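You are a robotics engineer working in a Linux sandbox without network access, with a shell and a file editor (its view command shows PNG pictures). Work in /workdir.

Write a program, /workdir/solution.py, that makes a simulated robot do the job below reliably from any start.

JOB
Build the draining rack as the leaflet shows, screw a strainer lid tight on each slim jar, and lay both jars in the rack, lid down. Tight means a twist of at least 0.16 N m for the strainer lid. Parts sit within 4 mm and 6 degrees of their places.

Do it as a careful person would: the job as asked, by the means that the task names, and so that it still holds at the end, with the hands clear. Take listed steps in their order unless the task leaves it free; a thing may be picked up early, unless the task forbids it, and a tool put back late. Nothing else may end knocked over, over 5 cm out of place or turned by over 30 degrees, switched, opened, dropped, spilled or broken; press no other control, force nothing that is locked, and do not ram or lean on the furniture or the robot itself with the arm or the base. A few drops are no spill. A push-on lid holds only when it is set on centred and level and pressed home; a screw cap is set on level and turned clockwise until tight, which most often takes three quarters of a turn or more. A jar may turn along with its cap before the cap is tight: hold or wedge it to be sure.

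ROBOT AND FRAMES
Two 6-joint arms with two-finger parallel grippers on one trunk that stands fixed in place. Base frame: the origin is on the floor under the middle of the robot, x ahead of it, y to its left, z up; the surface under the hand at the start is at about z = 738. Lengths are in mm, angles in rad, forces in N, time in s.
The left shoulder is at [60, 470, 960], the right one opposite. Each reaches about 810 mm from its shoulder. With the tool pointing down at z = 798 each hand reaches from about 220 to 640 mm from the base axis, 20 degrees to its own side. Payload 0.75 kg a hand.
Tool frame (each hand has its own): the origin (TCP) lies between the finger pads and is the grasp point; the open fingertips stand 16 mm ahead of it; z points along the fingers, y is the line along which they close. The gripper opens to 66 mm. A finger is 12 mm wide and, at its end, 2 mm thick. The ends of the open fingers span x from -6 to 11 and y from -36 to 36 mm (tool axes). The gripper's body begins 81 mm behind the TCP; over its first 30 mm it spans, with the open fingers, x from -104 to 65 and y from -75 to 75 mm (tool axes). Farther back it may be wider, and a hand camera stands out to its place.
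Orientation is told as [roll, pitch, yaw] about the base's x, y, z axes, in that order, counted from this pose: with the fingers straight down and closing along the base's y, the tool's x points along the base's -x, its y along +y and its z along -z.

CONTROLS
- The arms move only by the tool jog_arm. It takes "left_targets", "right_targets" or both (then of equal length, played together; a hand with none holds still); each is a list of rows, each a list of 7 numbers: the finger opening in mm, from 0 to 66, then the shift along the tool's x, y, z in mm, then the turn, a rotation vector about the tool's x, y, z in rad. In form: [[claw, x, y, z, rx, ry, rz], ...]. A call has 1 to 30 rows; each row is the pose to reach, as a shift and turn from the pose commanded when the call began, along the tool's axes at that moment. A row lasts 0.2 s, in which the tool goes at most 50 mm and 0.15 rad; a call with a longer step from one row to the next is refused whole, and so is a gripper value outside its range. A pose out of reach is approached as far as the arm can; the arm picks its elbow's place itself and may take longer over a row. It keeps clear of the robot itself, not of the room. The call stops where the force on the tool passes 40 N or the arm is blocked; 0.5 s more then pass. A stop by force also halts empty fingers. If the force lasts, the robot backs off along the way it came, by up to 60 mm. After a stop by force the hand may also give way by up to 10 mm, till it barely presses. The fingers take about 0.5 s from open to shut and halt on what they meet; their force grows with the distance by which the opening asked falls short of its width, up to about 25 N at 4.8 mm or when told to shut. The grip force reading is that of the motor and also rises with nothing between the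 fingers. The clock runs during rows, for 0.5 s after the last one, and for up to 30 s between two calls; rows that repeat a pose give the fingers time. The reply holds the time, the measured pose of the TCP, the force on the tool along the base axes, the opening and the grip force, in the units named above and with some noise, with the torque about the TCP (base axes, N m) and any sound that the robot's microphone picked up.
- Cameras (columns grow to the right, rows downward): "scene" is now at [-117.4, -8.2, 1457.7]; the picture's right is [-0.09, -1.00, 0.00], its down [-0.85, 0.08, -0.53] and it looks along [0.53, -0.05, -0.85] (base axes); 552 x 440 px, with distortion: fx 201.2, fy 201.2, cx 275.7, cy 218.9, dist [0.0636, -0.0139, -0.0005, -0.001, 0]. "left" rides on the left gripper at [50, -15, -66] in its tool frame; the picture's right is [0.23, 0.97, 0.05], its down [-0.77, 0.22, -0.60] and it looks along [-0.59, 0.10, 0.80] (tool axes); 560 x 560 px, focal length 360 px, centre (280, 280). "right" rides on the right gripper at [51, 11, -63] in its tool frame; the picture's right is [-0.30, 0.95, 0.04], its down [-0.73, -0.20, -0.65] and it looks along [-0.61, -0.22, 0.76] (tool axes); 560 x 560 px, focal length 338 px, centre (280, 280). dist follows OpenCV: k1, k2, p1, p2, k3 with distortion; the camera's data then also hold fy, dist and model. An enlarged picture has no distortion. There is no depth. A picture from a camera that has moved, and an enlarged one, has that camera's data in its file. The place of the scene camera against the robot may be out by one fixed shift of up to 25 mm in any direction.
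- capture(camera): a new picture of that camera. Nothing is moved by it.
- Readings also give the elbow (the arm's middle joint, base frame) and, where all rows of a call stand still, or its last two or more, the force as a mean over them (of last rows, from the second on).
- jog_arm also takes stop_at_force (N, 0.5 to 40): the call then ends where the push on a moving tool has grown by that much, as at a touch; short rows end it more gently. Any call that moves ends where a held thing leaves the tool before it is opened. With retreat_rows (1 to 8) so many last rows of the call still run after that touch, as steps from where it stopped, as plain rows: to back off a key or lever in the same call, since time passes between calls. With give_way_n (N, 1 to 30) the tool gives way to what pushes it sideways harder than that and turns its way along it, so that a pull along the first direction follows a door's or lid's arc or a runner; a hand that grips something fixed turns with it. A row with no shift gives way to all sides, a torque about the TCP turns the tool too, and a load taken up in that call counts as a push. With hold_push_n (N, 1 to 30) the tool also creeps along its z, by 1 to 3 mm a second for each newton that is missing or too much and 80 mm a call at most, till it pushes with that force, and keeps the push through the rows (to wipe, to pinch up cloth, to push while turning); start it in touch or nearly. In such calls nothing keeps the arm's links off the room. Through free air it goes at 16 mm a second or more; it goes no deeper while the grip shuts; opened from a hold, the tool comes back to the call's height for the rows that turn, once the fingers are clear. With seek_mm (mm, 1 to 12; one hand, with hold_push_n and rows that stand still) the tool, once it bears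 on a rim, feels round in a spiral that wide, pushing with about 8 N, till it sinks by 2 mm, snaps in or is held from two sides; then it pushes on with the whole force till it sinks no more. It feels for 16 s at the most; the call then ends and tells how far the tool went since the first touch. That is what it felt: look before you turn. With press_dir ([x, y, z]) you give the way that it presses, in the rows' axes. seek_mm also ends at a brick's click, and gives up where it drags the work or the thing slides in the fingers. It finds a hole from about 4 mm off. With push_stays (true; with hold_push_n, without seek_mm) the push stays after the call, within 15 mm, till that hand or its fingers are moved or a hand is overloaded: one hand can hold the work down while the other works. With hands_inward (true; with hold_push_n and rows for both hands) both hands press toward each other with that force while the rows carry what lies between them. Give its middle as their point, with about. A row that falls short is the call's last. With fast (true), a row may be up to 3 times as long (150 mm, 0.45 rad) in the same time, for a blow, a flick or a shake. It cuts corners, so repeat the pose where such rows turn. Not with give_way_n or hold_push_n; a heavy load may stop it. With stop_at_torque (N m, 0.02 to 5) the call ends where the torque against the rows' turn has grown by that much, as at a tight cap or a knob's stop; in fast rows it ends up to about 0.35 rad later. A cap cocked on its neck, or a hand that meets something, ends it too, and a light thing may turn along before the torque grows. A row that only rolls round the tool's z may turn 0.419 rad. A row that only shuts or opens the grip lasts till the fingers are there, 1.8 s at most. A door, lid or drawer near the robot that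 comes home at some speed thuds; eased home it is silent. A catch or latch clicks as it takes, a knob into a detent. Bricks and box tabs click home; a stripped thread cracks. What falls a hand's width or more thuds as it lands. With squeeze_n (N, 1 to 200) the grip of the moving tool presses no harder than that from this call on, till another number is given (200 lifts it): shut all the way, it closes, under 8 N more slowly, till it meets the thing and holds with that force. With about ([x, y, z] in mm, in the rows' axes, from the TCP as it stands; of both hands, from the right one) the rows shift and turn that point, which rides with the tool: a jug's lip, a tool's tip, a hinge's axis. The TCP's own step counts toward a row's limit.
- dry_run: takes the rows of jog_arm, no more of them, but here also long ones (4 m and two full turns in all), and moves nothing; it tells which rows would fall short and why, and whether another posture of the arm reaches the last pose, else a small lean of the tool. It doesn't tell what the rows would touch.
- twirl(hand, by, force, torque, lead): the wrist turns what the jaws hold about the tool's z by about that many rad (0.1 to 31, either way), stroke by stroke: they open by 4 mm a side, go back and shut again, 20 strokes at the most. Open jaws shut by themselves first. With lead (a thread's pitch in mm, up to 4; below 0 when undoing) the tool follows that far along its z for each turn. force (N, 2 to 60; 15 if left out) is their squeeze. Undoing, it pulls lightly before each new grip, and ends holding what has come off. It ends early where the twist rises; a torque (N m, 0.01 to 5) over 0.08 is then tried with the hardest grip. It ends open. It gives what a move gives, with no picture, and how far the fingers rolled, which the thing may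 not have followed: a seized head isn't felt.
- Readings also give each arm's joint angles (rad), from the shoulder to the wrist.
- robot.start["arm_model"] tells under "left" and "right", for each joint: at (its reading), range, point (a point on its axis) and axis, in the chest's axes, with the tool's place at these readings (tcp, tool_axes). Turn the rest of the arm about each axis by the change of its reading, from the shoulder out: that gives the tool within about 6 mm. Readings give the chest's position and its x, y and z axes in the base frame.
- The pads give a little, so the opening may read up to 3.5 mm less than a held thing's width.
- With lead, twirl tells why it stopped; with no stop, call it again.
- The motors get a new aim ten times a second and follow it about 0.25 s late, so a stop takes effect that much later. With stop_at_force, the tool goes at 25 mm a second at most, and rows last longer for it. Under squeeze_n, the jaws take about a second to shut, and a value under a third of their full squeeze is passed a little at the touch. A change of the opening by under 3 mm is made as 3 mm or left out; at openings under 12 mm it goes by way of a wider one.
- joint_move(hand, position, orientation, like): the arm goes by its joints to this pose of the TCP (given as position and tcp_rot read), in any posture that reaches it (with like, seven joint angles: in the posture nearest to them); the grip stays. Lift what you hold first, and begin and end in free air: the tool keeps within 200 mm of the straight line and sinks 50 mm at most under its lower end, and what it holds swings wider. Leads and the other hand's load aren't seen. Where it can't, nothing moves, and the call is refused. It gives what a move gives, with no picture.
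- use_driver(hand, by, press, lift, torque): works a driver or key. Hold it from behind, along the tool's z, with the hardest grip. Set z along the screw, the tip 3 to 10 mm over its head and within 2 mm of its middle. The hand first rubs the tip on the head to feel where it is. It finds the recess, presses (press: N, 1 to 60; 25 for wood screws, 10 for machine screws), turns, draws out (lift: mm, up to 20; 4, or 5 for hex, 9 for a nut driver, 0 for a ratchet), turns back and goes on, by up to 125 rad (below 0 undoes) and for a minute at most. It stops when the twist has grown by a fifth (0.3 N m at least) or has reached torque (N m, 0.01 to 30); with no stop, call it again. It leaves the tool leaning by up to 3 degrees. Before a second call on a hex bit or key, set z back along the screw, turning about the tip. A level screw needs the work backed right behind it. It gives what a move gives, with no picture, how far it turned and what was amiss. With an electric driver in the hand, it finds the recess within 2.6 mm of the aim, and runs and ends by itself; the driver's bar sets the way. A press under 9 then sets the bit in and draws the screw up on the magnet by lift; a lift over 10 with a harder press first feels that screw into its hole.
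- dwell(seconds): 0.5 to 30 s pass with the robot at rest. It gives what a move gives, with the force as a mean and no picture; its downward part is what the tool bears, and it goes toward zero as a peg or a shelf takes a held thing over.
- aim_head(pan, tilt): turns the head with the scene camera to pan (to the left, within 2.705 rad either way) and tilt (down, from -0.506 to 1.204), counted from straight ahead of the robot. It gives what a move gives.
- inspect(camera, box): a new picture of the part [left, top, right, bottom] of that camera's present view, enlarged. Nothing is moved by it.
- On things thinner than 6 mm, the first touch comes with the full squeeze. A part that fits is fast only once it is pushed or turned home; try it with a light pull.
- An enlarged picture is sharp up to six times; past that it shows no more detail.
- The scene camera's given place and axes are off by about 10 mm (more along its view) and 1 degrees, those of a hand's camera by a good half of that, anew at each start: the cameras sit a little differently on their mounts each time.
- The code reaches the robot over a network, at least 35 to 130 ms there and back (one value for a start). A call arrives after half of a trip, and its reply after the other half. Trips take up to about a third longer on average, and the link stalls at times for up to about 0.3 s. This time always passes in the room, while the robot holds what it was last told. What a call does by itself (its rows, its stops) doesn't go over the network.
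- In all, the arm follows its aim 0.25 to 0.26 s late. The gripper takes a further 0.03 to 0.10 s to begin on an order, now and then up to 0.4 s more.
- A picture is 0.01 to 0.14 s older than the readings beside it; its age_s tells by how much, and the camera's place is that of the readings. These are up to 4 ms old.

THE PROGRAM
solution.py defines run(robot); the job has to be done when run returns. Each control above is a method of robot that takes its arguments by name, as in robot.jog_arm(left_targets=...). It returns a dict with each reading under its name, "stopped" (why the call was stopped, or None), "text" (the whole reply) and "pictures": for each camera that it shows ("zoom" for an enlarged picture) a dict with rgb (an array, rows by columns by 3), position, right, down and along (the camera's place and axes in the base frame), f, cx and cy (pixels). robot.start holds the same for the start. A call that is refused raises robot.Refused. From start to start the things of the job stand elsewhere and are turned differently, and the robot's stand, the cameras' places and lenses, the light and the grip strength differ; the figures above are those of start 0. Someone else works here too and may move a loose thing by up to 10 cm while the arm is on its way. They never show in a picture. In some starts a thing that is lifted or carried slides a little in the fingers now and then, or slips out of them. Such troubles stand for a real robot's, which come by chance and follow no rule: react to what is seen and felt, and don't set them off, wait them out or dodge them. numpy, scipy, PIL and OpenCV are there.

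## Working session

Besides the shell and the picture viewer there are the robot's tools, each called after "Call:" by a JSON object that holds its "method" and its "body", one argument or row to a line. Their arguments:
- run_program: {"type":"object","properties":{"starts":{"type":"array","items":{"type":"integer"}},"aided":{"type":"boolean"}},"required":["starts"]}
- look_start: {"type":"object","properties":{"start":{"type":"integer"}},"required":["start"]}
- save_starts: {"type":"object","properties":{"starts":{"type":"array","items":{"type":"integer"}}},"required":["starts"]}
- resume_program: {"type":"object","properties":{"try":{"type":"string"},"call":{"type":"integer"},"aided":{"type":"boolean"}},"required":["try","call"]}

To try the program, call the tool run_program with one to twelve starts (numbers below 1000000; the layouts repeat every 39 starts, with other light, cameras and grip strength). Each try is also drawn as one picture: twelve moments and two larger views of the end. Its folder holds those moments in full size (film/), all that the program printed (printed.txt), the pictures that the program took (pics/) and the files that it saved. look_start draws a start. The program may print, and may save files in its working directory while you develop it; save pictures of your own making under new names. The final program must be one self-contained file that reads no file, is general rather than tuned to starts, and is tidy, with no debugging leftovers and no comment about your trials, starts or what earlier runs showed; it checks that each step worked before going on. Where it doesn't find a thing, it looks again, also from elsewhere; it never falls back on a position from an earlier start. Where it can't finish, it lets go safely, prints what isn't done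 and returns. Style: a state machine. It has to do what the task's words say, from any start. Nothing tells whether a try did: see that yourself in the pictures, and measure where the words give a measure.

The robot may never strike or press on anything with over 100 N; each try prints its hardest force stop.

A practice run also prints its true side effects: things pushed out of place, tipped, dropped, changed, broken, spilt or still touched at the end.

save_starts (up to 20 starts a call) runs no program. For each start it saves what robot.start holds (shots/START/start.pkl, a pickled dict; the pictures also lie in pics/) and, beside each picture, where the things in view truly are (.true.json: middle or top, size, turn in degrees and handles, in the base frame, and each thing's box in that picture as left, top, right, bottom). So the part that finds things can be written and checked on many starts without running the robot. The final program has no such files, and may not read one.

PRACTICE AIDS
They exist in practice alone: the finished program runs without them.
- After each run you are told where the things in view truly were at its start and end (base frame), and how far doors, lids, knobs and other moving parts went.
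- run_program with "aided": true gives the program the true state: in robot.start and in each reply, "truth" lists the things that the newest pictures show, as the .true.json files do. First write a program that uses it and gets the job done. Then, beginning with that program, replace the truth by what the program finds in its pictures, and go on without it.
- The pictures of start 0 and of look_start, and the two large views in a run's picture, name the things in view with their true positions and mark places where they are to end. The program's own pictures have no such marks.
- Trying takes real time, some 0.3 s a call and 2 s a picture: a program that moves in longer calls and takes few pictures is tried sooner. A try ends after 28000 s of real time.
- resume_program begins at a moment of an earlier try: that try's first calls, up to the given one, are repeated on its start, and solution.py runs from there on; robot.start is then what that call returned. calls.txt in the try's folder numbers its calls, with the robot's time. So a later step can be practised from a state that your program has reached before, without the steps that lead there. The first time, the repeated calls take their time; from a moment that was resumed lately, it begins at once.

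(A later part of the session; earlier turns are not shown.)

```bash
cd /workdir && ls && cat build.sh && wc -l solution.py src/*.py && df -h . | tail -1 && ls runs | tail -20
```

```text
__pycache__
build.sh
data
dev
ev.sh
lg.sh
log.txt
mont.py
pics
py
res.sh
runs
shots
show.py
solution.py
src
start0
tab.py
#!/bin/bash
cd /workdir; cat src/*.py "$@" > solution.py; python3 -m py_compile solution.py
  2527 solution.py
    97 src/10_geometry.py
   150 src/20_shapes.py
   259 src/30_vision.py
   172 src/35_search.py
   250 src/40_estimate.py
   215 src/50_arm.py
   368 src/60_scene.py
   163 src/70_handling.py
   120 src/72_base.py
   141 src/74_sides.py
    81 src/76_rails.py
   298 src/78_jars.py
    49 src/80_mishaps.py
   164 src/90_job.py
  5054 total
/dev/vda        252G   27G   55G  34% /
028_start89
029_start80
030_start80
031_start80
032_start80
033_start80
034_start80
035_start1
036_start117
036_start118
036_start119
036_start120
036_start121
036_start122
036_start123
036_start124
036_start125
036_start126
036_start127
036_start128
```

```bash
cd /workdir && cat src/90_job.py && cat dev/harness.py
```

```text
# ---------------------------------------------------------------- the job as a state machine

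WORK = {step.__name__: step for step in (
    draw_base, take_side, slot_side, right_side, take_rail, lay_rail, take_jar, stand_jar, hold_jar, take_lid, set_lid,
    screw_lid, put_jar_aside, take_closed_jar, lay_jar, pass_on, put_down)}
MOST_VISITS, MOST_TROUBLES = 9, 14
BASE_STANDS, BOARD_STANDS = ((0, 52), (-0.7, 44), (0.7, 58)), ((1.7, 65), (0, 62), (-1.7, 65))
OPENING_STEPS = {'base': 'draw_base', 'sides': 'take_side', 'rails': 'take_rail', 'jars': 'take_closed_jar'}


def things_to_do(scene):
    """What is left of the job, in the leaflet's order."""
    sides = scene.all('base') and all(slotted(scene).values())
    rails = sides and all(notched(scene))
    done = {'sides': sides, 'rails': rails, 'lids': len(scene.all('closed jar')) == COUNTS['jar'],
            'jars': rails and all(bedded(scene).values())}
    return [part for part in done if not done[part]]


def step_for_load(scene, part):
    """What to do with the thing in hand while this part of the job is due."""
    arm, load = scene.carrier, scene.carrier.load
    if load.kind in ROUND and load_tilt(arm) > 102 * DEG and not scene.other(arm).load:
        return 'pass_on'
    if (part, load.kind) == ('sides', 'side'):
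        return 'slot_side' if open_slot(scene, arm, inverse(load.T)) else 'pass_on'
    if (part, load.kind) == ('rails', 'rail'):
        return 'lay_rail'
    if (part, load.kind) == ('lids', 'jar'):
        return 'take_lid' if jar_is_steadied(scene) else 'stand_jar'
    if (part, load.kind) == ('lids', 'lid'):
        if lid_is_set(scene):
            return 'screw_lid'
        if load_tilt(arm) <= MOST_LID_TILT and arm is scene.right:
            return 'set_lid' if jar_is_steadied(scene) else 'hold_jar' if stationed(scene) else 'put_down'
    if load.kind == 'closed jar':
        return 'lay_jar' if part == 'jars' and bay_options(scene) else 'put_jar_aside'
    return 'put_down'


class Job:
    """Each state is a method here or a function in WORK; a trouble in any of them leads to `recover`."""

    def __init__(self, robot):
        self.robot, self.scene = robot, Workplace(robot)
        self.visits, self.surveyed = Counter(), False

    def survey(self):
        """Finds the things with the head's camera and lets each hand learn its errors by looking at them."""
        scene = self.scene
        for arm in scene.arms:
            arm.anchor()
            scene.park(arm)
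        scene.start_afresh()
        scene.aim_head()
        views = scene.overview()
        for kind in ('lid', 'jar', 'rail', 'base'):
            scene.discover(kind, views)
        for arm, own in ((scene.left, scene.all('rail')), (scene.right, scene.all('lid', 'jar'))):
            scene.find_fingers(arm)
            for things, stands in ((scene.all('base'), BASE_STANDS), (own, BOARD_STANDS)):
                if things:
                    scene.go_round(arm, middle_of(things), stands)
            scene.park(arm)
        found = list(scene.things)
        scene.take_stock(scene.overview())
        if scene.things != found and self.visits['survey'] < 3:
            raise Trouble('something was moved while the hands took their bearings')
        self.surveyed = True
        return 'search'

    def check(self):
        self.scene.take_stock(self.scene.overview())
        return 'search' if self.scene.wanted else 'decide'

    def search(self):
        """Looks for what is missing where it should be and all over the table; it may also lie under something."""
        scene = self.scene
        for arm in scene.arms[::-1]:
            scene.park(arm)
        views = scene.overview()
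        for kind in BOARD_LOADS:
            scene.discover_board(kind, views)
        hints = [apply(board.place, (92, 0, 0)) for board in scene.all('jar board')]
        hints.append(apply(scene.table.place, SWEEP[0]))
        for thing in scene.wanted:
            if thing in scene.missing:
                scene.seek(thing.kind, thing.middle if thing.parent else hints[0], views)
        for thing in scene.wanted:
            for arm in scene.arms:
                scene.park(arm)
            if not thing.parent or refuted(scene.look(thing, None)):
                print('A %s is nowhere to be seen.' % thing.kind)
                return 'give_up'
            scene.regain(thing)
        return 'decide'

    def decide(self):
        """The next step, by what is left to do and by what the hands hold."""
        scene = self.scene
        part = (things_to_do(scene) + [None])[0]
        if part and not base_is_placed(scene):
            part = 'base'
        if scene.carrier.load:
            return step_for_load(scene, part)
        if part == 'rails' and splayed(scene) and self.visits['right_side'] < 4:
            return 'right_side'
        if part == 'lids':
            return 'take_lid' if stray_lids(scene) else 'hold_jar' if stationed(scene) else 'take_jar'
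        return OPENING_STEPS.get(part, 'finish')

    def recover(self):
        scene = self.scene
        scene.disengage(scene.right, lid_is_set(scene))
        scene.disengage(scene.left, jar_is_steadied(scene))
        return 'check' if self.surveyed else 'survey'

    def finish(self):
        """With the hands clear, makes sure that everything has stayed in place."""
        scene = self.scene
        for arm in scene.arms:
            scene.park(arm)
        for thing in [scene.base] + scene.all('closed jar'):
            scene.look(thing, None)
        if self.check() == 'search' or things_to_do(scene):
            raise Trouble('not everything has stayed in place')
        print('The rack is built, and both jars lie in it with their lids tight.')
        return 'done'

    def give_up(self):
        """Sets down what the hands hold, takes them clear and tells what is not done."""
        scene = self.scene
        self.attempt(self.recover)
        for arm in scene.arms[::-1]:
            if arm.load:
                self.attempt(put_down, scene)
            self.attempt(scene.park, arm)
        print('Not done: ' + ', '.join(things_to_do(scene) or ['the last check']))
        return 'done'

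    def attempt(self, action, *arguments):
        """What the action gives, or 'recover' if it runs into trouble."""
        try:
            return action(*arguments)
        except (Trouble, self.robot.Refused) as trouble:
            print('%s: %s' % (action.__name__, trouble))
            return 'recover'

    def step(self, state):
        self.visits[state] += 1
        if self.visits['recover'] > MOST_TROUBLES or state in WORK and self.visits[state] > MOST_VISITS:
            return self.give_up()
        if state not in WORK:
            return self.attempt(getattr(self, state))
        failed = self.attempt(WORK[state], self.scene)
        return failed or ('decide' if self.scene.carrier.load else 'check')

    def run(self, state='survey'):
        while state != 'done':
            state = self.step(state)


def run(robot):
    Job(robot).run()

# ======== dev harness
import pickle, time, os, traceback
np.set_printoptions(precision=2,suppress=True,linewidth=200)
class Dev:
    n=0; state=''; truth=[]; view=None; im=None; t0=time.time(); t=0; quiet=False
class Spy:
    def __init__(s,robot): s._r=robot; s.start=robot.start; s.Refused=robot.Refused; Dev.truth=robot.start.get('truth') or []; os.makedirs('ov',exist_ok=True); record('start',{},robot.start)
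    def __getattr__(s,name):
        f=getattr(s._r,name)
        def g(**kw):
            try: r=f(**kw)
            except s.Refused as e: log('REFUSED',name,e); record(name,kw,str(e)); raise
            record(name,kw,r); Dev.n+=1; Dev.t=r.get('t',Dev.t)
            if r.get('truth') and kw.get('camera')=='scene': watch_truth(r['truth'])
            if r.get('stopped'): log('STOPPED',r['stopped'])
            for l in r['text'].split('\n'):
                if not l.startswith(('t:','left_','right_','chest','head','taken','stopped')) and 'joints allow' not in l and 'times; it has' not in l: log('TEXT',l)
            return r
        return g
def watch_truth(truth):
    old=list(Dev.truth);new=[]
    pairs=sorted((norm(np.subtract(t['centre'],o['centre']))+.3*abs(t['tilt']-o['tilt']),i,j) for i,t in enumerate(truth) for j,o in enumerate(old) if t['name']==o['name'] and t['name'] in NAMES)
    ui,uj=set(),set()
    for d,i,j in pairs:
        if i in ui or j in uj: continue
        ui.add(i);uj.add(j);t=truth[i]
        if d>2.5:
            sc=Dev.job.scene;k=NAMES[t['name']];tag='MOVED'
            for arm in sc.arms:
                L=arm.load
                if L and (L.kind==k or L.kind=='closed jar' and k in('jar','lid')):
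                    tag='carried'
            if k=='base' and Dev.state=='draw_base' and min(a.claw for a in sc.arms)==0: tag='carried'
            log(tag,k,old[j]['centre'],'->',t['centre'],t['yaw'],t['tilt']);old[j]=t
    Dev.truth=old+[t for i,t in enumerate(truth) if i not in ui and t['name'] in NAMES]
_print=print
def print(*a):
    _print(*a)
    if not getattr(Dev,'offline',0): log('PRINT',*a)
def log(*a):
    with open('log.txt','a') as f: _print(f'[{Dev.n} {Dev.t:.0f}s/{time.time()-Dev.t0:.0f}]',*a,file=f)
def tw(T): return to_twist(T)/[1,1,1,DEG,DEG,DEG]
_Match=Match
class Match(_Match):
    def __init__(s,view,shape,guess,spread,others=()):
        s.surprise=0
        _Match.__init__(s,view,shape,guess,spread,others)
        if Dev.quiet: return
        if Dev.view is not view: Dev.view=view; Dev.im=np.ascontiguousarray((255*(view.rgb[:,:,::-1]/255)**0.7).astype(np.uint8))
        o=s.outline; sup=s.support if s.quality else np.zeros(len(o))
        for u,w in zip(view.pixels(apply(s.T,o.points)),sup): cv2.circle(Dev.im,tuple(int(round(x*16)) for x in u),12,(0,255,255) if w>.4 else (0,0,255),-1,cv2.LINE_AA,4)
        arm=getattr(view,'arm',None)
        cv2.imwrite(f'ov/{Dev.n:04d}.jpg',Dev.im[::-1,::-1] if arm else Dev.im)
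        kind=[k for k in SHAPES if SHAPES[k][0] is shape[0]]
        log('  match',arm.hand if arm else 'scene',*kind,f'n={len(o)} q={s.quality:.2f} s={s.surprise:.1f}',tw(inverse(guess)@s.T))
NAMES={'rack base':'base','rack side':'side','rack rail':'rail','slim jar':'jar','strainer lid':'lid','jar board':'jar board','rail board':'rail board'}
def true_pose(t):
    k=NAMES[t['name']];R=rot_z(t['yaw']*DEG);foot=t['centre'][:2]+t['foot_top_z'][:1]
    if k=='base': return pose(R,foot)@shift(y=6)
    if k=='rail': return pose(R@rot_z(np.pi/2),t['centre'])
    return pose(R if k not in('jar','lid') else np.eye(3),foot)
def from_truth(sc):
    tz=[t for t in Dev.truth if t['name']=='rack base'][0]['foot_top_z'][0]
    for t in Dev.truth:
        if t['name'] in NAMES:
            k=NAMES[t['name']]
            sc.add(k,shift(z=-tz)@true_pose(t),{'rail':doubt((8,8,3),(0,2,2)),'jar':doubt((8,8,.5),(.1,.1,0)),'lid':doubt((8,8,.5),(.2,.2,0))}.get(k,doubt((8,8,.5),(.1,.1,2))))
def compare(sc,*things):
    for th in things or sc.things:
        c=apply(th.place,HULLS[th.kind].centre)
        ts=[t for t in Dev.truth if NAMES.get(t['name'])==th.kind]
        if ts:
            t=min(ts,key=lambda t:norm(c-t['centre']));log('  truth',th.kind,t['centre'],t['yaw'],t['tilt'],'est-true',c-t['centre'],round(heading(th.place[:3,0])/DEG,1))

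def record(name,kw,r):
    if getattr(Dev,'offline',0): return
    if isinstance(r,dict) and r.get('pictures'): r=dict(r,pictures={k:dict(p,rgb=cv2.imencode('.png',p['rgb'])[1]) for k,p in r['pictures'].items()})
    with open('rec.pkl','ab') as f: pickle.dump((name,kw,r),f)
class _P(pickle.Pickler):
    def persistent_id(s,o):
        if isinstance(o,type) and globals().get(o.__name__) is o: return 'c',o.__name__
        if type(o) is Spy: return 'r',0
        if type(o) is list:
            for k,v in SHAPES.items():
                if v is o: return 's',k
class _U(pickle.Unpickler):
    def persistent_load(s,p): return globals()[p[1]] if p[0]=='c' else s.robot if p[0]=='r' else SHAPES[p[1]]
RESUME=None;STOP=None
_step=Job.step
def step(job,state):
    Dev.state=state
    if state!='decide': log('STATE',state)
    if not os.path.exists(f'job{Dev.n}.pkl'):
        with open(f'job{Dev.n}.pkl','wb') as f: _P(f).dump((job,state))
    if state==STOP: return 'done'
    return _step(job,state)
Job.step=step
def run(robot):
    robot=Spy(robot)
    if RESUME:
        u=_U(open('/workdir/runs/%s/job%d.pkl'%RESUME,'rb'));u.robot=robot;job,state=u.load();Dev.n=RESUME[1]
    else: job,state=Job(robot),'survey'
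    Dev.job=job
    if not hasattr(job.scene,'stands'): job.scene.stands=list(SEEKING_STANDS)
    try: job.run(state)
    except Exception: log(traceback.format_exc());print('EXC',traceback.format_exc()[-200:])
    compare(job.scene)
    for th in job.scene.things: log('END',th.kind,th.at,round(heading(th.place[:3,0])/DEG,1))

def logged(name,fmt):
    f=globals()[name]
    def g(*a,**k):
        r=f(*a,**k)
        if traceback.extract_stack(limit=2)[0].name in ('move','measure'): log(name.upper(),*fmt(r,*a))
        return r
    globals()[name]=g
logged('foot_offsets',lambda r,*a:(r.ravel(),'lean %.1f'%(outward_lean(*a)/DEG)))
logged('rail_offsets',lambda r,sc,rail,n:(r.ravel(),'in base',apply(inverse(sc.base.place),rail.at),[round(outward_lean(s,sc.base,k)/DEG,1).item() for k,s in slotted(sc).items()]))
logged('bay_offsets',lambda r,*a:(r.ravel(),))
_over=over_jar
def over_jar(scene,*a):
    if traceback.extract_stack(limit=2)[0].name in ('set_lid','screw_lid'):
        arm=scene.right;off=inverse(scene.left.load.place)@arm.load.place
        log('LID',off[:3,3],off[:2,2]/DEG,'M',arm.reply['right_torque'][2],arm.reply['left_torque'][2],'q6 %.0f'%(arm.tool.q[5]/DEG),arm.width)
    return _over(scene,*a)
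_lose=Scene.lose
def lose(s,t): log('LOST',t.kind,t.at);_lose(s,t)
Scene.lose=lose
_fit=Scene.fit
def fit(s,thing,views,slack):
    before=thing.T;m=_fit(s,thing,views,slack);d=tw(inverse(before)@thing.T)
    if norm(d[:3])>4 or norm(d[3:])>4: log('SLID' if s.held(thing) else 'SHIFTED',thing.kind,d.round(1))
    if not confirmed(m) or any(x.refuted for x in m): log('REFUTED' if refuted(m) else 'UNSURE',thing.kind,[(x.view.arm.hand[0] if x.view.arm else 's',len(x.outline),round(float(x.quality),2)) for x in m])
    return m
Scene.fit=fit
_close=Workplace.close_in
def close_in(s,arm,thing,grip,helper=None):
    log('GRIP',arm.hand,thing.kind,(thing.middle-s.table.at).round(),grip.T[:3,3].round(),'z',(thing.place@grip.T)[:3,2].round(1),'w %.0f m %.1f'%(grip.width,grip.merit));_close(s,arm,thing,grip,helper)
Workplace.close_in=close_in
_sightings=sightings
def sightings(views,kind,*a):
    r=_sightings(views,kind,*a)
    if a[-1]: log('FOUND',kind,*[f'{apply(s.T,HULLS[kind].centre).round()} tilt {np.arcsin(s.T[2,0])/DEG if kind=="rail" else np.arccos(np.clip(s.T[2,2],-1,1))/DEG:.0f} ev {s.evidence:.0f} sh {s.share:.2f}' for s in r])
    return r
```

```bash
cd /workdir && rm -rf runs/02*/pics runs/03[0-5]*/pics && ./build.sh dev/harness.py && echo ok && df -h . | tail -1
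```

```text
ok
/dev/vda        252G   27G   55G  34% /
```

Call:
{"method": "run_program", "body": {
  "starts": [12,13,14,15,16,17,18,19,20,21,22,23]
}}

```text
start 12: the program ran to its end; ended at 1040 s after 688 calls; force stops 0; side effects: none; picture: runs/037_start12/film.png
truly, at the start (base frame, mm): rack base middle [473.0, -63.0, 754.0], turned -106.0 degrees; rack rail middle [473.0, 195.0, 771.0], turned 1.0 degrees; rack rail middle [528.0, 196.0, 771.0], turned 13.0 degrees; rack rail middle [583.0, 197.0, 771.0], turned 1.0 degrees; rack side middle [465.0, -392.0, 803.0], turned 78.0 degrees; slim jar middle [501.0, -255.0, 806.0], turned 29.0 degrees; rack side middle [445.0, -456.0, 803.0], turned 82.0 degrees; slim jar middle [491.0, -340.0, 806.0], turned -95.0 degrees; strainer lid middle [429.0, -258.0, 760.0], turned 123.0 degrees; strainer lid middle [415.0, -336.0, 760.0], turned 46.0 degrees; jar board middle [460.0, -342.0, 755.0], turned -98.0 degrees; rail board middle [528.0, 196.0, 758.0], turned -89.0 degrees
truly, at the end (base frame, mm): rack base middle [287.0, -49.0, 754.0], turned 91.0 degrees; rack rail middle [323.0, -49.0, 790.0], turned 2.0 degrees; rack rail middle [270.0, -50.0, 807.0], turned 2.0 degrees; rack rail middle [235.0, -52.0, 842.0], turned 2.0 degrees; rack side middle [279.0, 40.0, 801.0], turned 91.0 degrees; slim jar middle [278.0, -12.0, 844.0], turned 77.0 degrees; rack side middle [284.0, -140.0, 801.0], turned 91.0 degrees; slim jar middle [281.0, -90.0, 844.0], turned -2.0 degrees; strainer lid middle [314.0, -11.0, 808.0], turned -83.0 degrees; strainer lid middle [316.0, -89.0, 808.0], turned 140.0 degrees; jar board middle [460.0, -342.0, 755.0], turned -98.0 degrees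; rail board middle [530.0, 196.0, 758.0], turned -88.0 degrees
The rack is built, and both jars lie in it with their lids tight.

start 13: the program ran to its end; ended at 1004 s after 689 calls; force stops 0; side effects: none; picture: runs/037_start13/film.png
truly, at the start (base frame, mm): rack base middle [566.0, -12.0, 744.0], turned -97.0 degrees; rack rail middle [534.0, 315.0, 761.0], turned 159.0 degrees; rack rail middle [586.0, 296.0, 761.0], turned -21.0 degrees; rack rail middle [637.0, 276.0, 761.0], turned -21.0 degrees; rack side middle [580.0, -354.0, 793.0], turned 85.0 degrees; slim jar middle [616.0, -180.0, 796.0], turned 38.0 degrees; rack side middle [576.0, -399.0, 793.0], turned 85.0 degrees; slim jar middle [638.0, -309.0, 796.0], turned 33.0 degrees; strainer lid middle [537.0, -210.0, 750.0], turned -171.0 degrees; strainer lid middle [538.0, -301.0, 750.0], turned 23.0 degrees; jar board middle [586.0, -284.0, 745.0], turned -95.0 degrees
truly, at the end (base frame, mm): rack base middle [295.0, -64.0, 744.0], turned 90.0 degrees; rack rail middle [331.0, -63.0, 780.0], turned -1.0 degrees; rack rail middle [277.0, -60.0, 797.0], turned 180.0 degrees; rack rail middle [242.0, -62.0, 832.0], turned 0.0 degrees; rack side middle [290.0, 29.0, 791.0], turned 90.0 degrees; slim jar middle [287.0, -22.0, 834.0], turned 72.0 degrees; rack side middle [288.0, -151.0, 791.0], turned 90.0 degrees; slim jar middle [286.0, -102.0, 834.0], turned -84.0 degrees; strainer lid middle [322.0, -103.0, 798.0], turned 62.0 degrees; strainer lid middle [322.0, -22.0, 798.0], turned 13.0 degrees; rail board middle [585.0, 296.0, 748.0], turned -111.0 degrees; jar board middle [586.0, -284.0, 745.0], turned -95.0 degrees
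The rack is built, and both jars lie in it with their lids tight.

start 14: the program ran to its end; ended at 1062 s after 718 calls; force stops 0; side effects: none; picture: runs/037_start14/film.png
truly, at the start (base frame, mm): rack base middle [564.0, -38.0, 742.0], turned -86.0 degrees; rack rail middle [508.0, 217.0, 759.0], turned 13.0 degrees; rack rail middle [562.0, 230.0, 759.0], turned 13.0 degrees; rack rail middle [616.0, 242.0, 759.0], turned 13.0 degrees; rack side middle [595.0, -375.0, 792.0], turned 92.0 degrees; slim jar middle [629.0, -232.0, 794.0], turned -28.0 degrees; rack side middle [590.0, -433.0, 792.0], turned 89.0 degrees; slim jar middle [651.0, -325.0, 794.0], turned -126.0 degrees; strainer lid middle [525.0, -218.0, 748.0], turned 20.0 degrees; strainer lid middle [531.0, -299.0, 748.0], turned -169.0 degrees; jar board middle [591.0, -318.0, 743.0], turned -91.0 degrees; rail board middle [561.0, 229.0, 746.0], turned -77.0 degrees
truly, at the end (base frame, mm): rack base middle [307.0, -58.0, 742.0], turned 90.0 degrees; rack rail middle [343.0, -58.0, 778.0], turned 0.0 degrees; rack rail middle [290.0, -59.0, 795.0], turned 0.0 degrees; rack rail middle [255.0, -58.0, 831.0], turned 180.0 degrees; rack side middle [302.0, 32.0, 790.0], turned 90.0 degrees; slim jar middle [300.0, -18.0, 832.0], turned 124.0 degrees; rack side middle [301.0, -147.0, 790.0], turned 90.0 degrees; slim jar middle [299.0, -99.0, 832.0], turned 70.0 degrees; strainer lid middle [334.0, -99.0, 796.0], turned -151.0 degrees; strainer lid middle [335.0, -18.0, 797.0], turned -150.0 degrees; jar board middle [591.0, -318.0, 743.0], turned -91.0 degrees; rail board middle [562.0, 230.0, 746.0], turned -77.0 degrees
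The rack is built, and both jars lie in it with their lids tight.

start 15: the program ran to its end; ended at 1071 s after 712 calls; force stops 0; side effects: none; picture: runs/037_start15/film.png
truly, at the start (base frame, mm): rack base middle [486.0, 24.0, 759.0], turned -79.0 degrees; rack rail middle [405.0, 312.0, 776.0], turned -2.0 degrees; rack rail middle [451.0, 311.0, 776.0], turned 4.0 degrees; rack rail middle [506.0, 315.0, 776.0], turned 4.0 degrees; rack side middle [541.0, -311.0, 809.0], turned 97.0 degrees; slim jar middle [576.0, -158.0, 811.0], turned -20.0 degrees; rack side middle [546.0, -355.0, 809.0], turned 97.0 degrees; slim jar middle [594.0, -232.0, 811.0], turned 66.0 degrees; strainer lid middle [476.0, -152.0, 765.0], turned -35.0 degrees; strainer lid middle [501.0, -238.0, 765.0], turned -170.0 degrees; rail board middle [451.0, 311.0, 763.0], turned -86.0 degrees; jar board middle [533.0, -241.0, 760.0], turned -83.0 degrees; rack leaflet middle [785.0, 50.0, 882.0], turned -83.0 degrees
truly, at the end (base frame, mm): rack base middle [294.0, -49.0, 759.0], turned 91.0 degrees; rack rail middle [330.0, -49.0, 796.0], turned 1.0 degrees; rack rail middle [276.0, -49.0, 813.0], turned 1.0 degrees; rack rail middle [241.0, -48.0, 848.0], turned 0.0 degrees; rack side middle [287.0, 41.0, 807.0], turned 91.0 degrees; slim jar middle [286.0, -9.0, 849.0], turned 111.0 degrees; rack side middle [289.0, -139.0, 807.0], turned 91.0 degrees; slim jar middle [286.0, -89.0, 850.0], turned -127.0 degrees; strainer lid middle [321.0, -9.0, 814.0], turned 60.0 degrees; strainer lid middle [321.0, -89.0, 814.0], turned 37.0 degrees; rail board middle [450.0, 311.0, 763.0], turned -86.0 degrees; jar board middle [532.0, -241.0,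 760.0], turned -83.0 degrees
The rack is built, and both jars lie in it with their lids tight.

start 16: the program ran to its end; ended at 1019 s after 688 calls; force stops 0; side effects: none; picture: runs/037_start16/film.png
truly, at the start (base frame, mm): rack base middle [492.0, 43.0, 758.0], turned 10.0 degrees; rack rail middle [492.0, 306.0, 775.0], turned 176.0 degrees; rack rail middle [547.0, 302.0, 775.0], turned -4.0 degrees; rack rail middle [615.0, 294.0, 771.0], turned 22.0 degrees; rack side middle [586.0, -302.0, 808.0], turned 104.0 degrees; slim jar middle [607.0, -113.0, 810.0], turned 105.0 degrees; rack side middle [604.0, -324.0, 808.0], turned 98.0 degrees; slim jar middle [645.0, -208.0, 810.0], turned 112.0 degrees; strainer lid middle [521.0, -127.0, 764.0], turned 72.0 degrees; strainer lid middle [527.0, -225.0, 764.0], turned -37.0 degrees; jar board middle [587.0, -210.0, 759.0], turned -82.0 degrees
truly, at the end (base frame, mm): rack base middle [295.0, -53.0, 758.0], turned 90.0 degrees; rack rail middle [331.0, -54.0, 795.0], turned 0.0 degrees; rack rail middle [277.0, -53.0, 812.0], turned 0.0 degrees; rack rail middle [242.0, -54.0, 847.0], turned 0.0 degrees; rack side middle [289.0, 37.0, 806.0], turned 90.0 degrees; slim jar middle [287.0, -14.0, 849.0], turned -4.0 degrees; rack side middle [289.0, -144.0, 806.0], turned 90.0 degrees; slim jar middle [287.0, -93.0, 849.0], turned -178.0 degrees; strainer lid middle [322.0, -14.0, 813.0], turned -65.0 degrees; strainer lid middle [322.0, -92.0, 813.0], turned -101.0 degrees; rail board middle [561.0, 306.0, 762.0], turned -93.0 degrees
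The rack is built, and both jars lie in it with their lids tight.

start 17: the program ran to its end; ended at 1063 s after 704 calls; force stops 0; side effects: none; picture: runs/037_start17/film.png
truly, at the start (base frame, mm): rack base middle [467.0, -41.0, 742.0], turned -105.0 degrees; rack rail middle [470.0, 236.0, 759.0], turned -13.0 degrees; rack rail middle [524.0, 224.0, 759.0], turned -13.0 degrees; rack rail middle [578.0, 212.0, 759.0], turned -13.0 degrees; rack side middle [461.0, -409.0, 791.0], turned 84.0 degrees; slim jar middle [517.0, -233.0, 794.0], turned 136.0 degrees; rack side middle [455.0, -446.0, 791.0], turned 76.0 degrees; slim jar middle [532.0, -349.0, 794.0], turned 121.0 degrees; strainer lid middle [433.0, -255.0, 748.0], turned 12.0 degrees; strainer lid middle [422.0, -361.0, 748.0], turned 151.0 degrees; jar board middle [469.0, -351.0, 743.0], turned -96.0 degrees; rail board middle [523.0, 225.0, 746.0], turned -103.0 degrees
truly, at the end (base frame, mm): rack base middle [290.0, -48.0, 742.0], turned 93.0 degrees; rack rail middle [326.0, -46.0, 778.0], turned 3.0 degrees; rack rail middle [273.0, -51.0, 795.0], turned 3.0 degrees; rack rail middle [238.0, -51.0, 831.0], turned 3.0 degrees; rack side middle [289.0, -139.0, 789.0], turned 93.0 degrees; slim jar middle [284.0, -87.0, 832.0], turned 117.0 degrees; rack side middle [280.0, 41.0, 789.0], turned 93.0 degrees; slim jar middle [281.0, -10.0, 832.0], turned -30.0 degrees; strainer lid middle [320.0, -86.0, 797.0], turned -163.0 degrees; strainer lid middle [316.0, -8.0, 797.0], turned -118.0 degrees; jar board middle [469.0, -351.0, 743.0], turned -96.0 degrees; rail board middle [523.0, 225.0, 746.0], turned -103.0 degrees
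The rack is built, and both jars lie in it with their lids tight.

start 18: the program ran to its end; ended at 1158 s after 808 calls; force stops 0; side effects: none; picture: runs/037_start18/film.png
truly, at the start (base frame, mm): rack base middle [504.0, -10.0, 755.0], turned 20.0 degrees; rack rail middle [469.0, 283.0, 772.0], turned -21.0 degrees; rack rail middle [510.0, 269.0, 772.0], turned -14.0 degrees; rack rail middle [564.0, 256.0, 772.0], turned -14.0 degrees; rack side middle [472.0, -383.0, 804.0], turned 94.0 degrees; slim jar middle [495.0, -232.0, 807.0], turned -99.0 degrees; rack side middle [482.0, -417.0, 804.0], turned 96.0 degrees; slim jar middle [496.0, -331.0, 807.0], turned 8.0 degrees; strainer lid middle [414.0, -225.0, 761.0], turned -35.0 degrees; strainer lid middle [407.0, -310.0, 761.0], turned -46.0 degrees; jar board middle [467.0, -313.0, 756.0], turned -86.0 degrees; rail board middle [510.0, 269.0, 759.0], turned -104.0 degrees
truly, at the end (base frame, mm): rack base middle [300.0, -42.0, 755.0], turned 92.0 degrees; rack rail middle [335.0, -42.0, 791.0], turned 2.0 degrees; rack rail middle [282.0, -44.0, 808.0], turned 2.0 degrees; rack rail middle [247.0, -44.0, 844.0], turned 2.0 degrees; rack side middle [290.0, 47.0, 802.0], turned 92.0 degrees; slim jar middle [293.0, -82.0, 845.0], turned -7.0 degrees; rack side middle [297.0, -132.0, 802.0], turned 92.0 degrees; slim jar middle [290.0, -2.0, 845.0], turned -29.0 degrees; strainer lid middle [328.0, -81.0, 809.0], turned -120.0 degrees; strainer lid middle [325.0, -1.0, 810.0], turned 75.0 degrees; jar board middle [467.0, -313.0, 756.0], turned -86.0 degrees; rail board middle [510.0, 269.0, 759.0], turned -104.0 degrees
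stand_jar: stopped in row 11 (right hand): the held thing left the tool; the commanded pose is now the measured one
The rack is built, and both jars lie in it with their lids tight.

start 19: the program ran to its end; ended at 1043 s after 693 calls; force stops 0; side effects: none; picture: runs/037_start19/film.png
truly, at the start (base frame, mm): rack base middle [521.0, -44.0, 748.0], turned -177.0 degrees; rack rail middle [476.0, 200.0, 765.0], turned -163.0 degrees; rack rail middle [528.0, 216.0, 765.0], turned 17.0 degrees; rack rail middle [581.0, 232.0, 765.0], turned -163.0 degrees; rack side middle [492.0, -415.0, 798.0], turned 85.0 degrees; slim jar middle [537.0, -233.0, 800.0], turned -125.0 degrees; rack side middle [496.0, -450.0, 798.0], turned 85.0 degrees; slim jar middle [542.0, -349.0, 800.0], turned -157.0 degrees; strainer lid middle [460.0, -262.0, 754.0], turned -45.0 degrees; strainer lid middle [450.0, -343.0, 754.0], turned -145.0 degrees; jar board middle [506.0, -336.0, 749.0], turned -95.0 degrees; rail board middle [528.0, 216.0, 752.0], turned -73.0 degrees
truly, at the end (base frame, mm): rack base middle [293.0, -48.0, 748.0], turned 90.0 degrees; rack rail middle [329.0, -47.0, 785.0], turned 0.0 degrees; rack rail middle [275.0, -48.0, 802.0], turned 0.0 degrees; rack rail middle [240.0, -47.0, 837.0], turned 180.0 degrees; rack side middle [287.0, 42.0, 796.0], turned 90.0 degrees; slim jar middle [285.0, -89.0, 839.0], turned 72.0 degrees; rack side middle [286.0, -138.0, 796.0], turned 90.0 degrees; slim jar middle [285.0, -9.0, 838.0], turned -98.0 degrees; strainer lid middle [320.0, -89.0, 803.0], turned -86.0 degrees; strainer lid middle [320.0, -9.0, 803.0], turned 161.0 degrees; jar board middle [506.0, -336.0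, 749.0], turned -95.0 degrees; rail board middle [528.0, 216.0, 752.0], turned -73.0 degrees
The rack is built, and both jars lie in it with their lids tight.

start 20: the program ran to its end; ended at 1220 s after 804 calls; force stops 0; side effects: none; picture: runs/037_start20/film.png
truly, at the start (base frame, mm): rack base middle [424.0, 26.0, 748.0], turned -172.0 degrees; rack rail middle [429.0, 307.0, 765.0], turned 0.0 degrees; rack rail middle [476.0, 308.0, 765.0], turned 6.0 degrees; rack rail middle [531.0, 313.0, 765.0], turned 6.0 degrees; rack side middle [521.0, -315.0, 797.0], turned 101.0 degrees; slim jar middle [517.0, -157.0, 800.0], turned 19.0 degrees; rack side middle [530.0, -359.0, 797.0], turned 101.0 degrees; slim jar middle [551.0, -219.0, 800.0], turned 138.0 degrees; strainer lid middle [445.0, -173.0, 754.0], turned -94.0 degrees; strainer lid middle [450.0, -260.0, 754.0], turned 49.0 degrees; jar board middle [508.0, -246.0, 749.0], turned -79.0 degrees; rail board middle [476.0, 308.0, 752.0], turned -84.0 degrees
truly, at the end (base frame, mm): rack base middle [285.0, -49.0, 748.0], turned 91.0 degrees; rack rail middle [321.0, -48.0, 784.0], turned 1.0 degrees; rack rail middle [233.0, -51.0, 836.0], turned 1.0 degrees; rack rail middle [268.0, -50.0, 801.0], turned 1.0 degrees; rack side middle [278.0, 41.0, 795.0], turned 91.0 degrees; slim jar middle [277.0, -8.0, 838.0], turned -86.0 degrees; rack side middle [281.0, -139.0, 795.0], turned 91.0 degrees; slim jar middle [278.0, -88.0, 838.0], turned 115.0 degrees; strainer lid middle [313.0, -88.0, 802.0], turned -137.0 degrees; strainer lid middle [312.0, -8.0, 802.0], turned 167.0 degrees; rail board middle [476.0, 308.0, 752.0], turned -84.0 degrees; jar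 board middle [508.0, -246.0, 749.0], turned -79.0 degrees
lay_jar: stopped in row 9 (left hand): the held thing left the tool; the commanded pose is now the measured one
The rack is built, and both jars lie in it with their lids tight.

start 21: the program ran to its end; ended at 1051 s after 682 calls; force stops 0; side effects: none; picture: runs/037_start21/film.png
truly, at the start (base frame, mm): rack base middle [551.0, 18.0, 751.0], turned -98.0 degrees; rack rail middle [492.0, 284.0, 768.0], turned -14.0 degrees; rack rail middle [547.0, 282.0, 768.0], turned -1.0 degrees; rack rail middle [602.0, 281.0, 768.0], turned -1.0 degrees; rack side middle [569.0, -327.0, 800.0], turned 85.0 degrees; slim jar middle [639.0, -168.0, 803.0], turned -17.0 degrees; rack side middle [559.0, -360.0, 800.0], turned 85.0 degrees; slim jar middle [621.0, -283.0, 803.0], turned -139.0 degrees; strainer lid middle [540.0, -140.0, 757.0], turned -17.0 degrees; strainer lid middle [512.0, -255.0, 757.0], turned -56.0 degrees; jar board middle [575.0, -258.0, 752.0], turned -95.0 degrees; rail board middle [547.0, 282.0, 755.0], turned -91.0 degrees
truly, at the end (base frame, mm): rack base middle [300.0, -60.0, 751.0], turned 90.0 degrees; rack rail middle [335.0, -61.0, 787.0], turned 0.0 degrees; rack rail middle [282.0, -58.0, 804.0], turned -180.0 degrees; rack rail middle [246.0, -62.0, 840.0], turned 0.0 degrees; rack side middle [294.0, -151.0, 798.0], turned 90.0 degrees; slim jar middle [291.0, -22.0, 841.0], turned 125.0 degrees; rack side middle [293.0, 29.0, 798.0], turned 90.0 degrees; slim jar middle [291.0, -100.0, 841.0], turned 86.0 degrees; strainer lid middle [327.0, -100.0, 806.0], turned -111.0 degrees; strainer lid middle [326.0, -22.0, 806.0],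 turned 100.0 degrees; rail board middle [548.0, 282.0, 755.0], turned -91.0 degrees; jar board middle [575.0, -258.0, 752.0], turned -95.0 degrees
draw_base: the base is not where it was
The rack is built, and both jars lie in it with their lids tight.

start 22: the program ran to its end; ended at 187 s after 99 calls; force stops 0; side effects: none; picture: runs/037_start22/film.png
truly, at the start (base frame, mm): rack base middle [582.0, 7.0, 746.0], turned 148.0 degrees; rack rail middle [552.0, 288.0, 763.0], turned -20.0 degrees; rack rail middle [603.0, 269.0, 763.0], turned -20.0 degrees; rack rail middle [655.0, 251.0, 763.0], turned -20.0 degrees; rack side middle [580.0, -354.0, 796.0], turned 107.0 degrees; slim jar middle [561.0, -203.0, 798.0], turned 80.0 degrees; rack side middle [593.0, -383.0, 796.0], turned 106.0 degrees; slim jar middle [610.0, -301.0, 798.0], turned -99.0 degrees; strainer lid middle [490.0, -212.0, 752.0], turned -111.0 degrees; strainer lid middle [512.0, -312.0, 752.0], turned -124.0 degrees; jar board middle [560.0, -287.0, 747.0], turned -73.0 degrees; rail board middle [603.0, 270.0, 750.0], turned -110.0 degrees
truly, at the end (base frame, mm): rack base middle [582.0, 7.0, 746.0], turned 148.0 degrees; rack rail middle [552.0, 288.0, 763.0], turned -20.0 degrees; rack rail middle [603.0, 269.0, 763.0], turned -20.0 degrees; rack rail middle [655.0, 251.0, 763.0], turned -20.0 degrees; rack side middle [580.0, -354.0, 796.0], turned 107.0 degrees; slim jar middle [561.0, -203.0, 798.0], turned 80.0 degrees; rack side middle [593.0, -383.0, 796.0], turned 106.0 degrees; slim jar middle [610.0, -301.0, 798.0], turned -99.0 degrees; strainer lid middle [490.0, -212.0, 752.0], turned -111.0 degrees; strainer lid middle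 [512.0, -312.0, 752.0], turned -124.0 degrees; jar board middle [560.0, -287.0, 747.0], turned -73.0 degrees
draw_base: no hand gets at the base
draw_base: no hand gets at the base
draw_base: no hand gets at the base
draw_base: no hand gets at the base
draw_base: no hand gets at the base
draw_base: no hand gets at the base
draw_base: no hand gets at the base
draw_base: no hand gets at the base
draw_base: no hand gets at the base
Not done: sides, rails, lids, jars

start 23: the program ran to its end; ended at 1044 s after 712 calls; force stops 0; side effects: none; picture: runs/037_start23/film.png
truly, at the start (base frame, mm): rack base middle [540.0, 38.0, 760.0], turned -95.0 degrees; rack rail middle [445.0, 302.0, 777.0], turned 7.0 degrees; rack rail middle [500.0, 308.0, 777.0], turned 7.0 degrees; rack rail middle [554.0, 315.0, 777.0], turned 7.0 degrees; rack side middle [493.0, -346.0, 809.0], turned 77.0 degrees; slim jar middle [612.0, -187.0, 812.0], turned -138.0 degrees; rack side middle [502.0, -384.0, 809.0], turned 76.0 degrees; slim jar middle [586.0, -289.0, 812.0], turned -142.0 degrees; strainer lid middle [510.0, -187.0, 766.0], turned -100.0 degrees; strainer lid middle [483.0, -253.0, 766.0], turned -29.0 degrees; jar board middle [529.0, -272.0, 761.0], turned -104.0 degrees; rail board middle [499.0, 308.0, 764.0], turned -83.0 degrees
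truly, at the end (base frame, mm): rack base middle [294.0, -40.0, 760.0], turned 92.0 degrees; rack rail middle [329.0, -38.0, 796.0], turned 2.0 degrees; rack rail middle [276.0, -43.0, 813.0], turned 2.0 degrees; rack rail middle [241.0, -41.0, 848.0], turned 2.0 degrees; rack side middle [285.0, 50.0, 807.0], turned 92.0 degrees; slim jar middle [285.0, -1.0, 850.0], turned -112.0 degrees; rack side middle [291.0, -130.0, 807.0], turned 92.0 degrees; slim jar middle [287.0, -79.0, 850.0], turned 94.0 degrees; strainer lid middle [322.0, -78.0, 815.0], turned -9.0 degrees; strainer lid middle [320.0, 0.0, 814.0], turned 68.0 degrees; rail board middle [502.0, 308.0, 764.0], turned -83.0 degrees; jar board middle [529.0, -272.0, 761.0], turned -104.0 degrees
The rack is built, and both jars lie in it with their lids tight.
```

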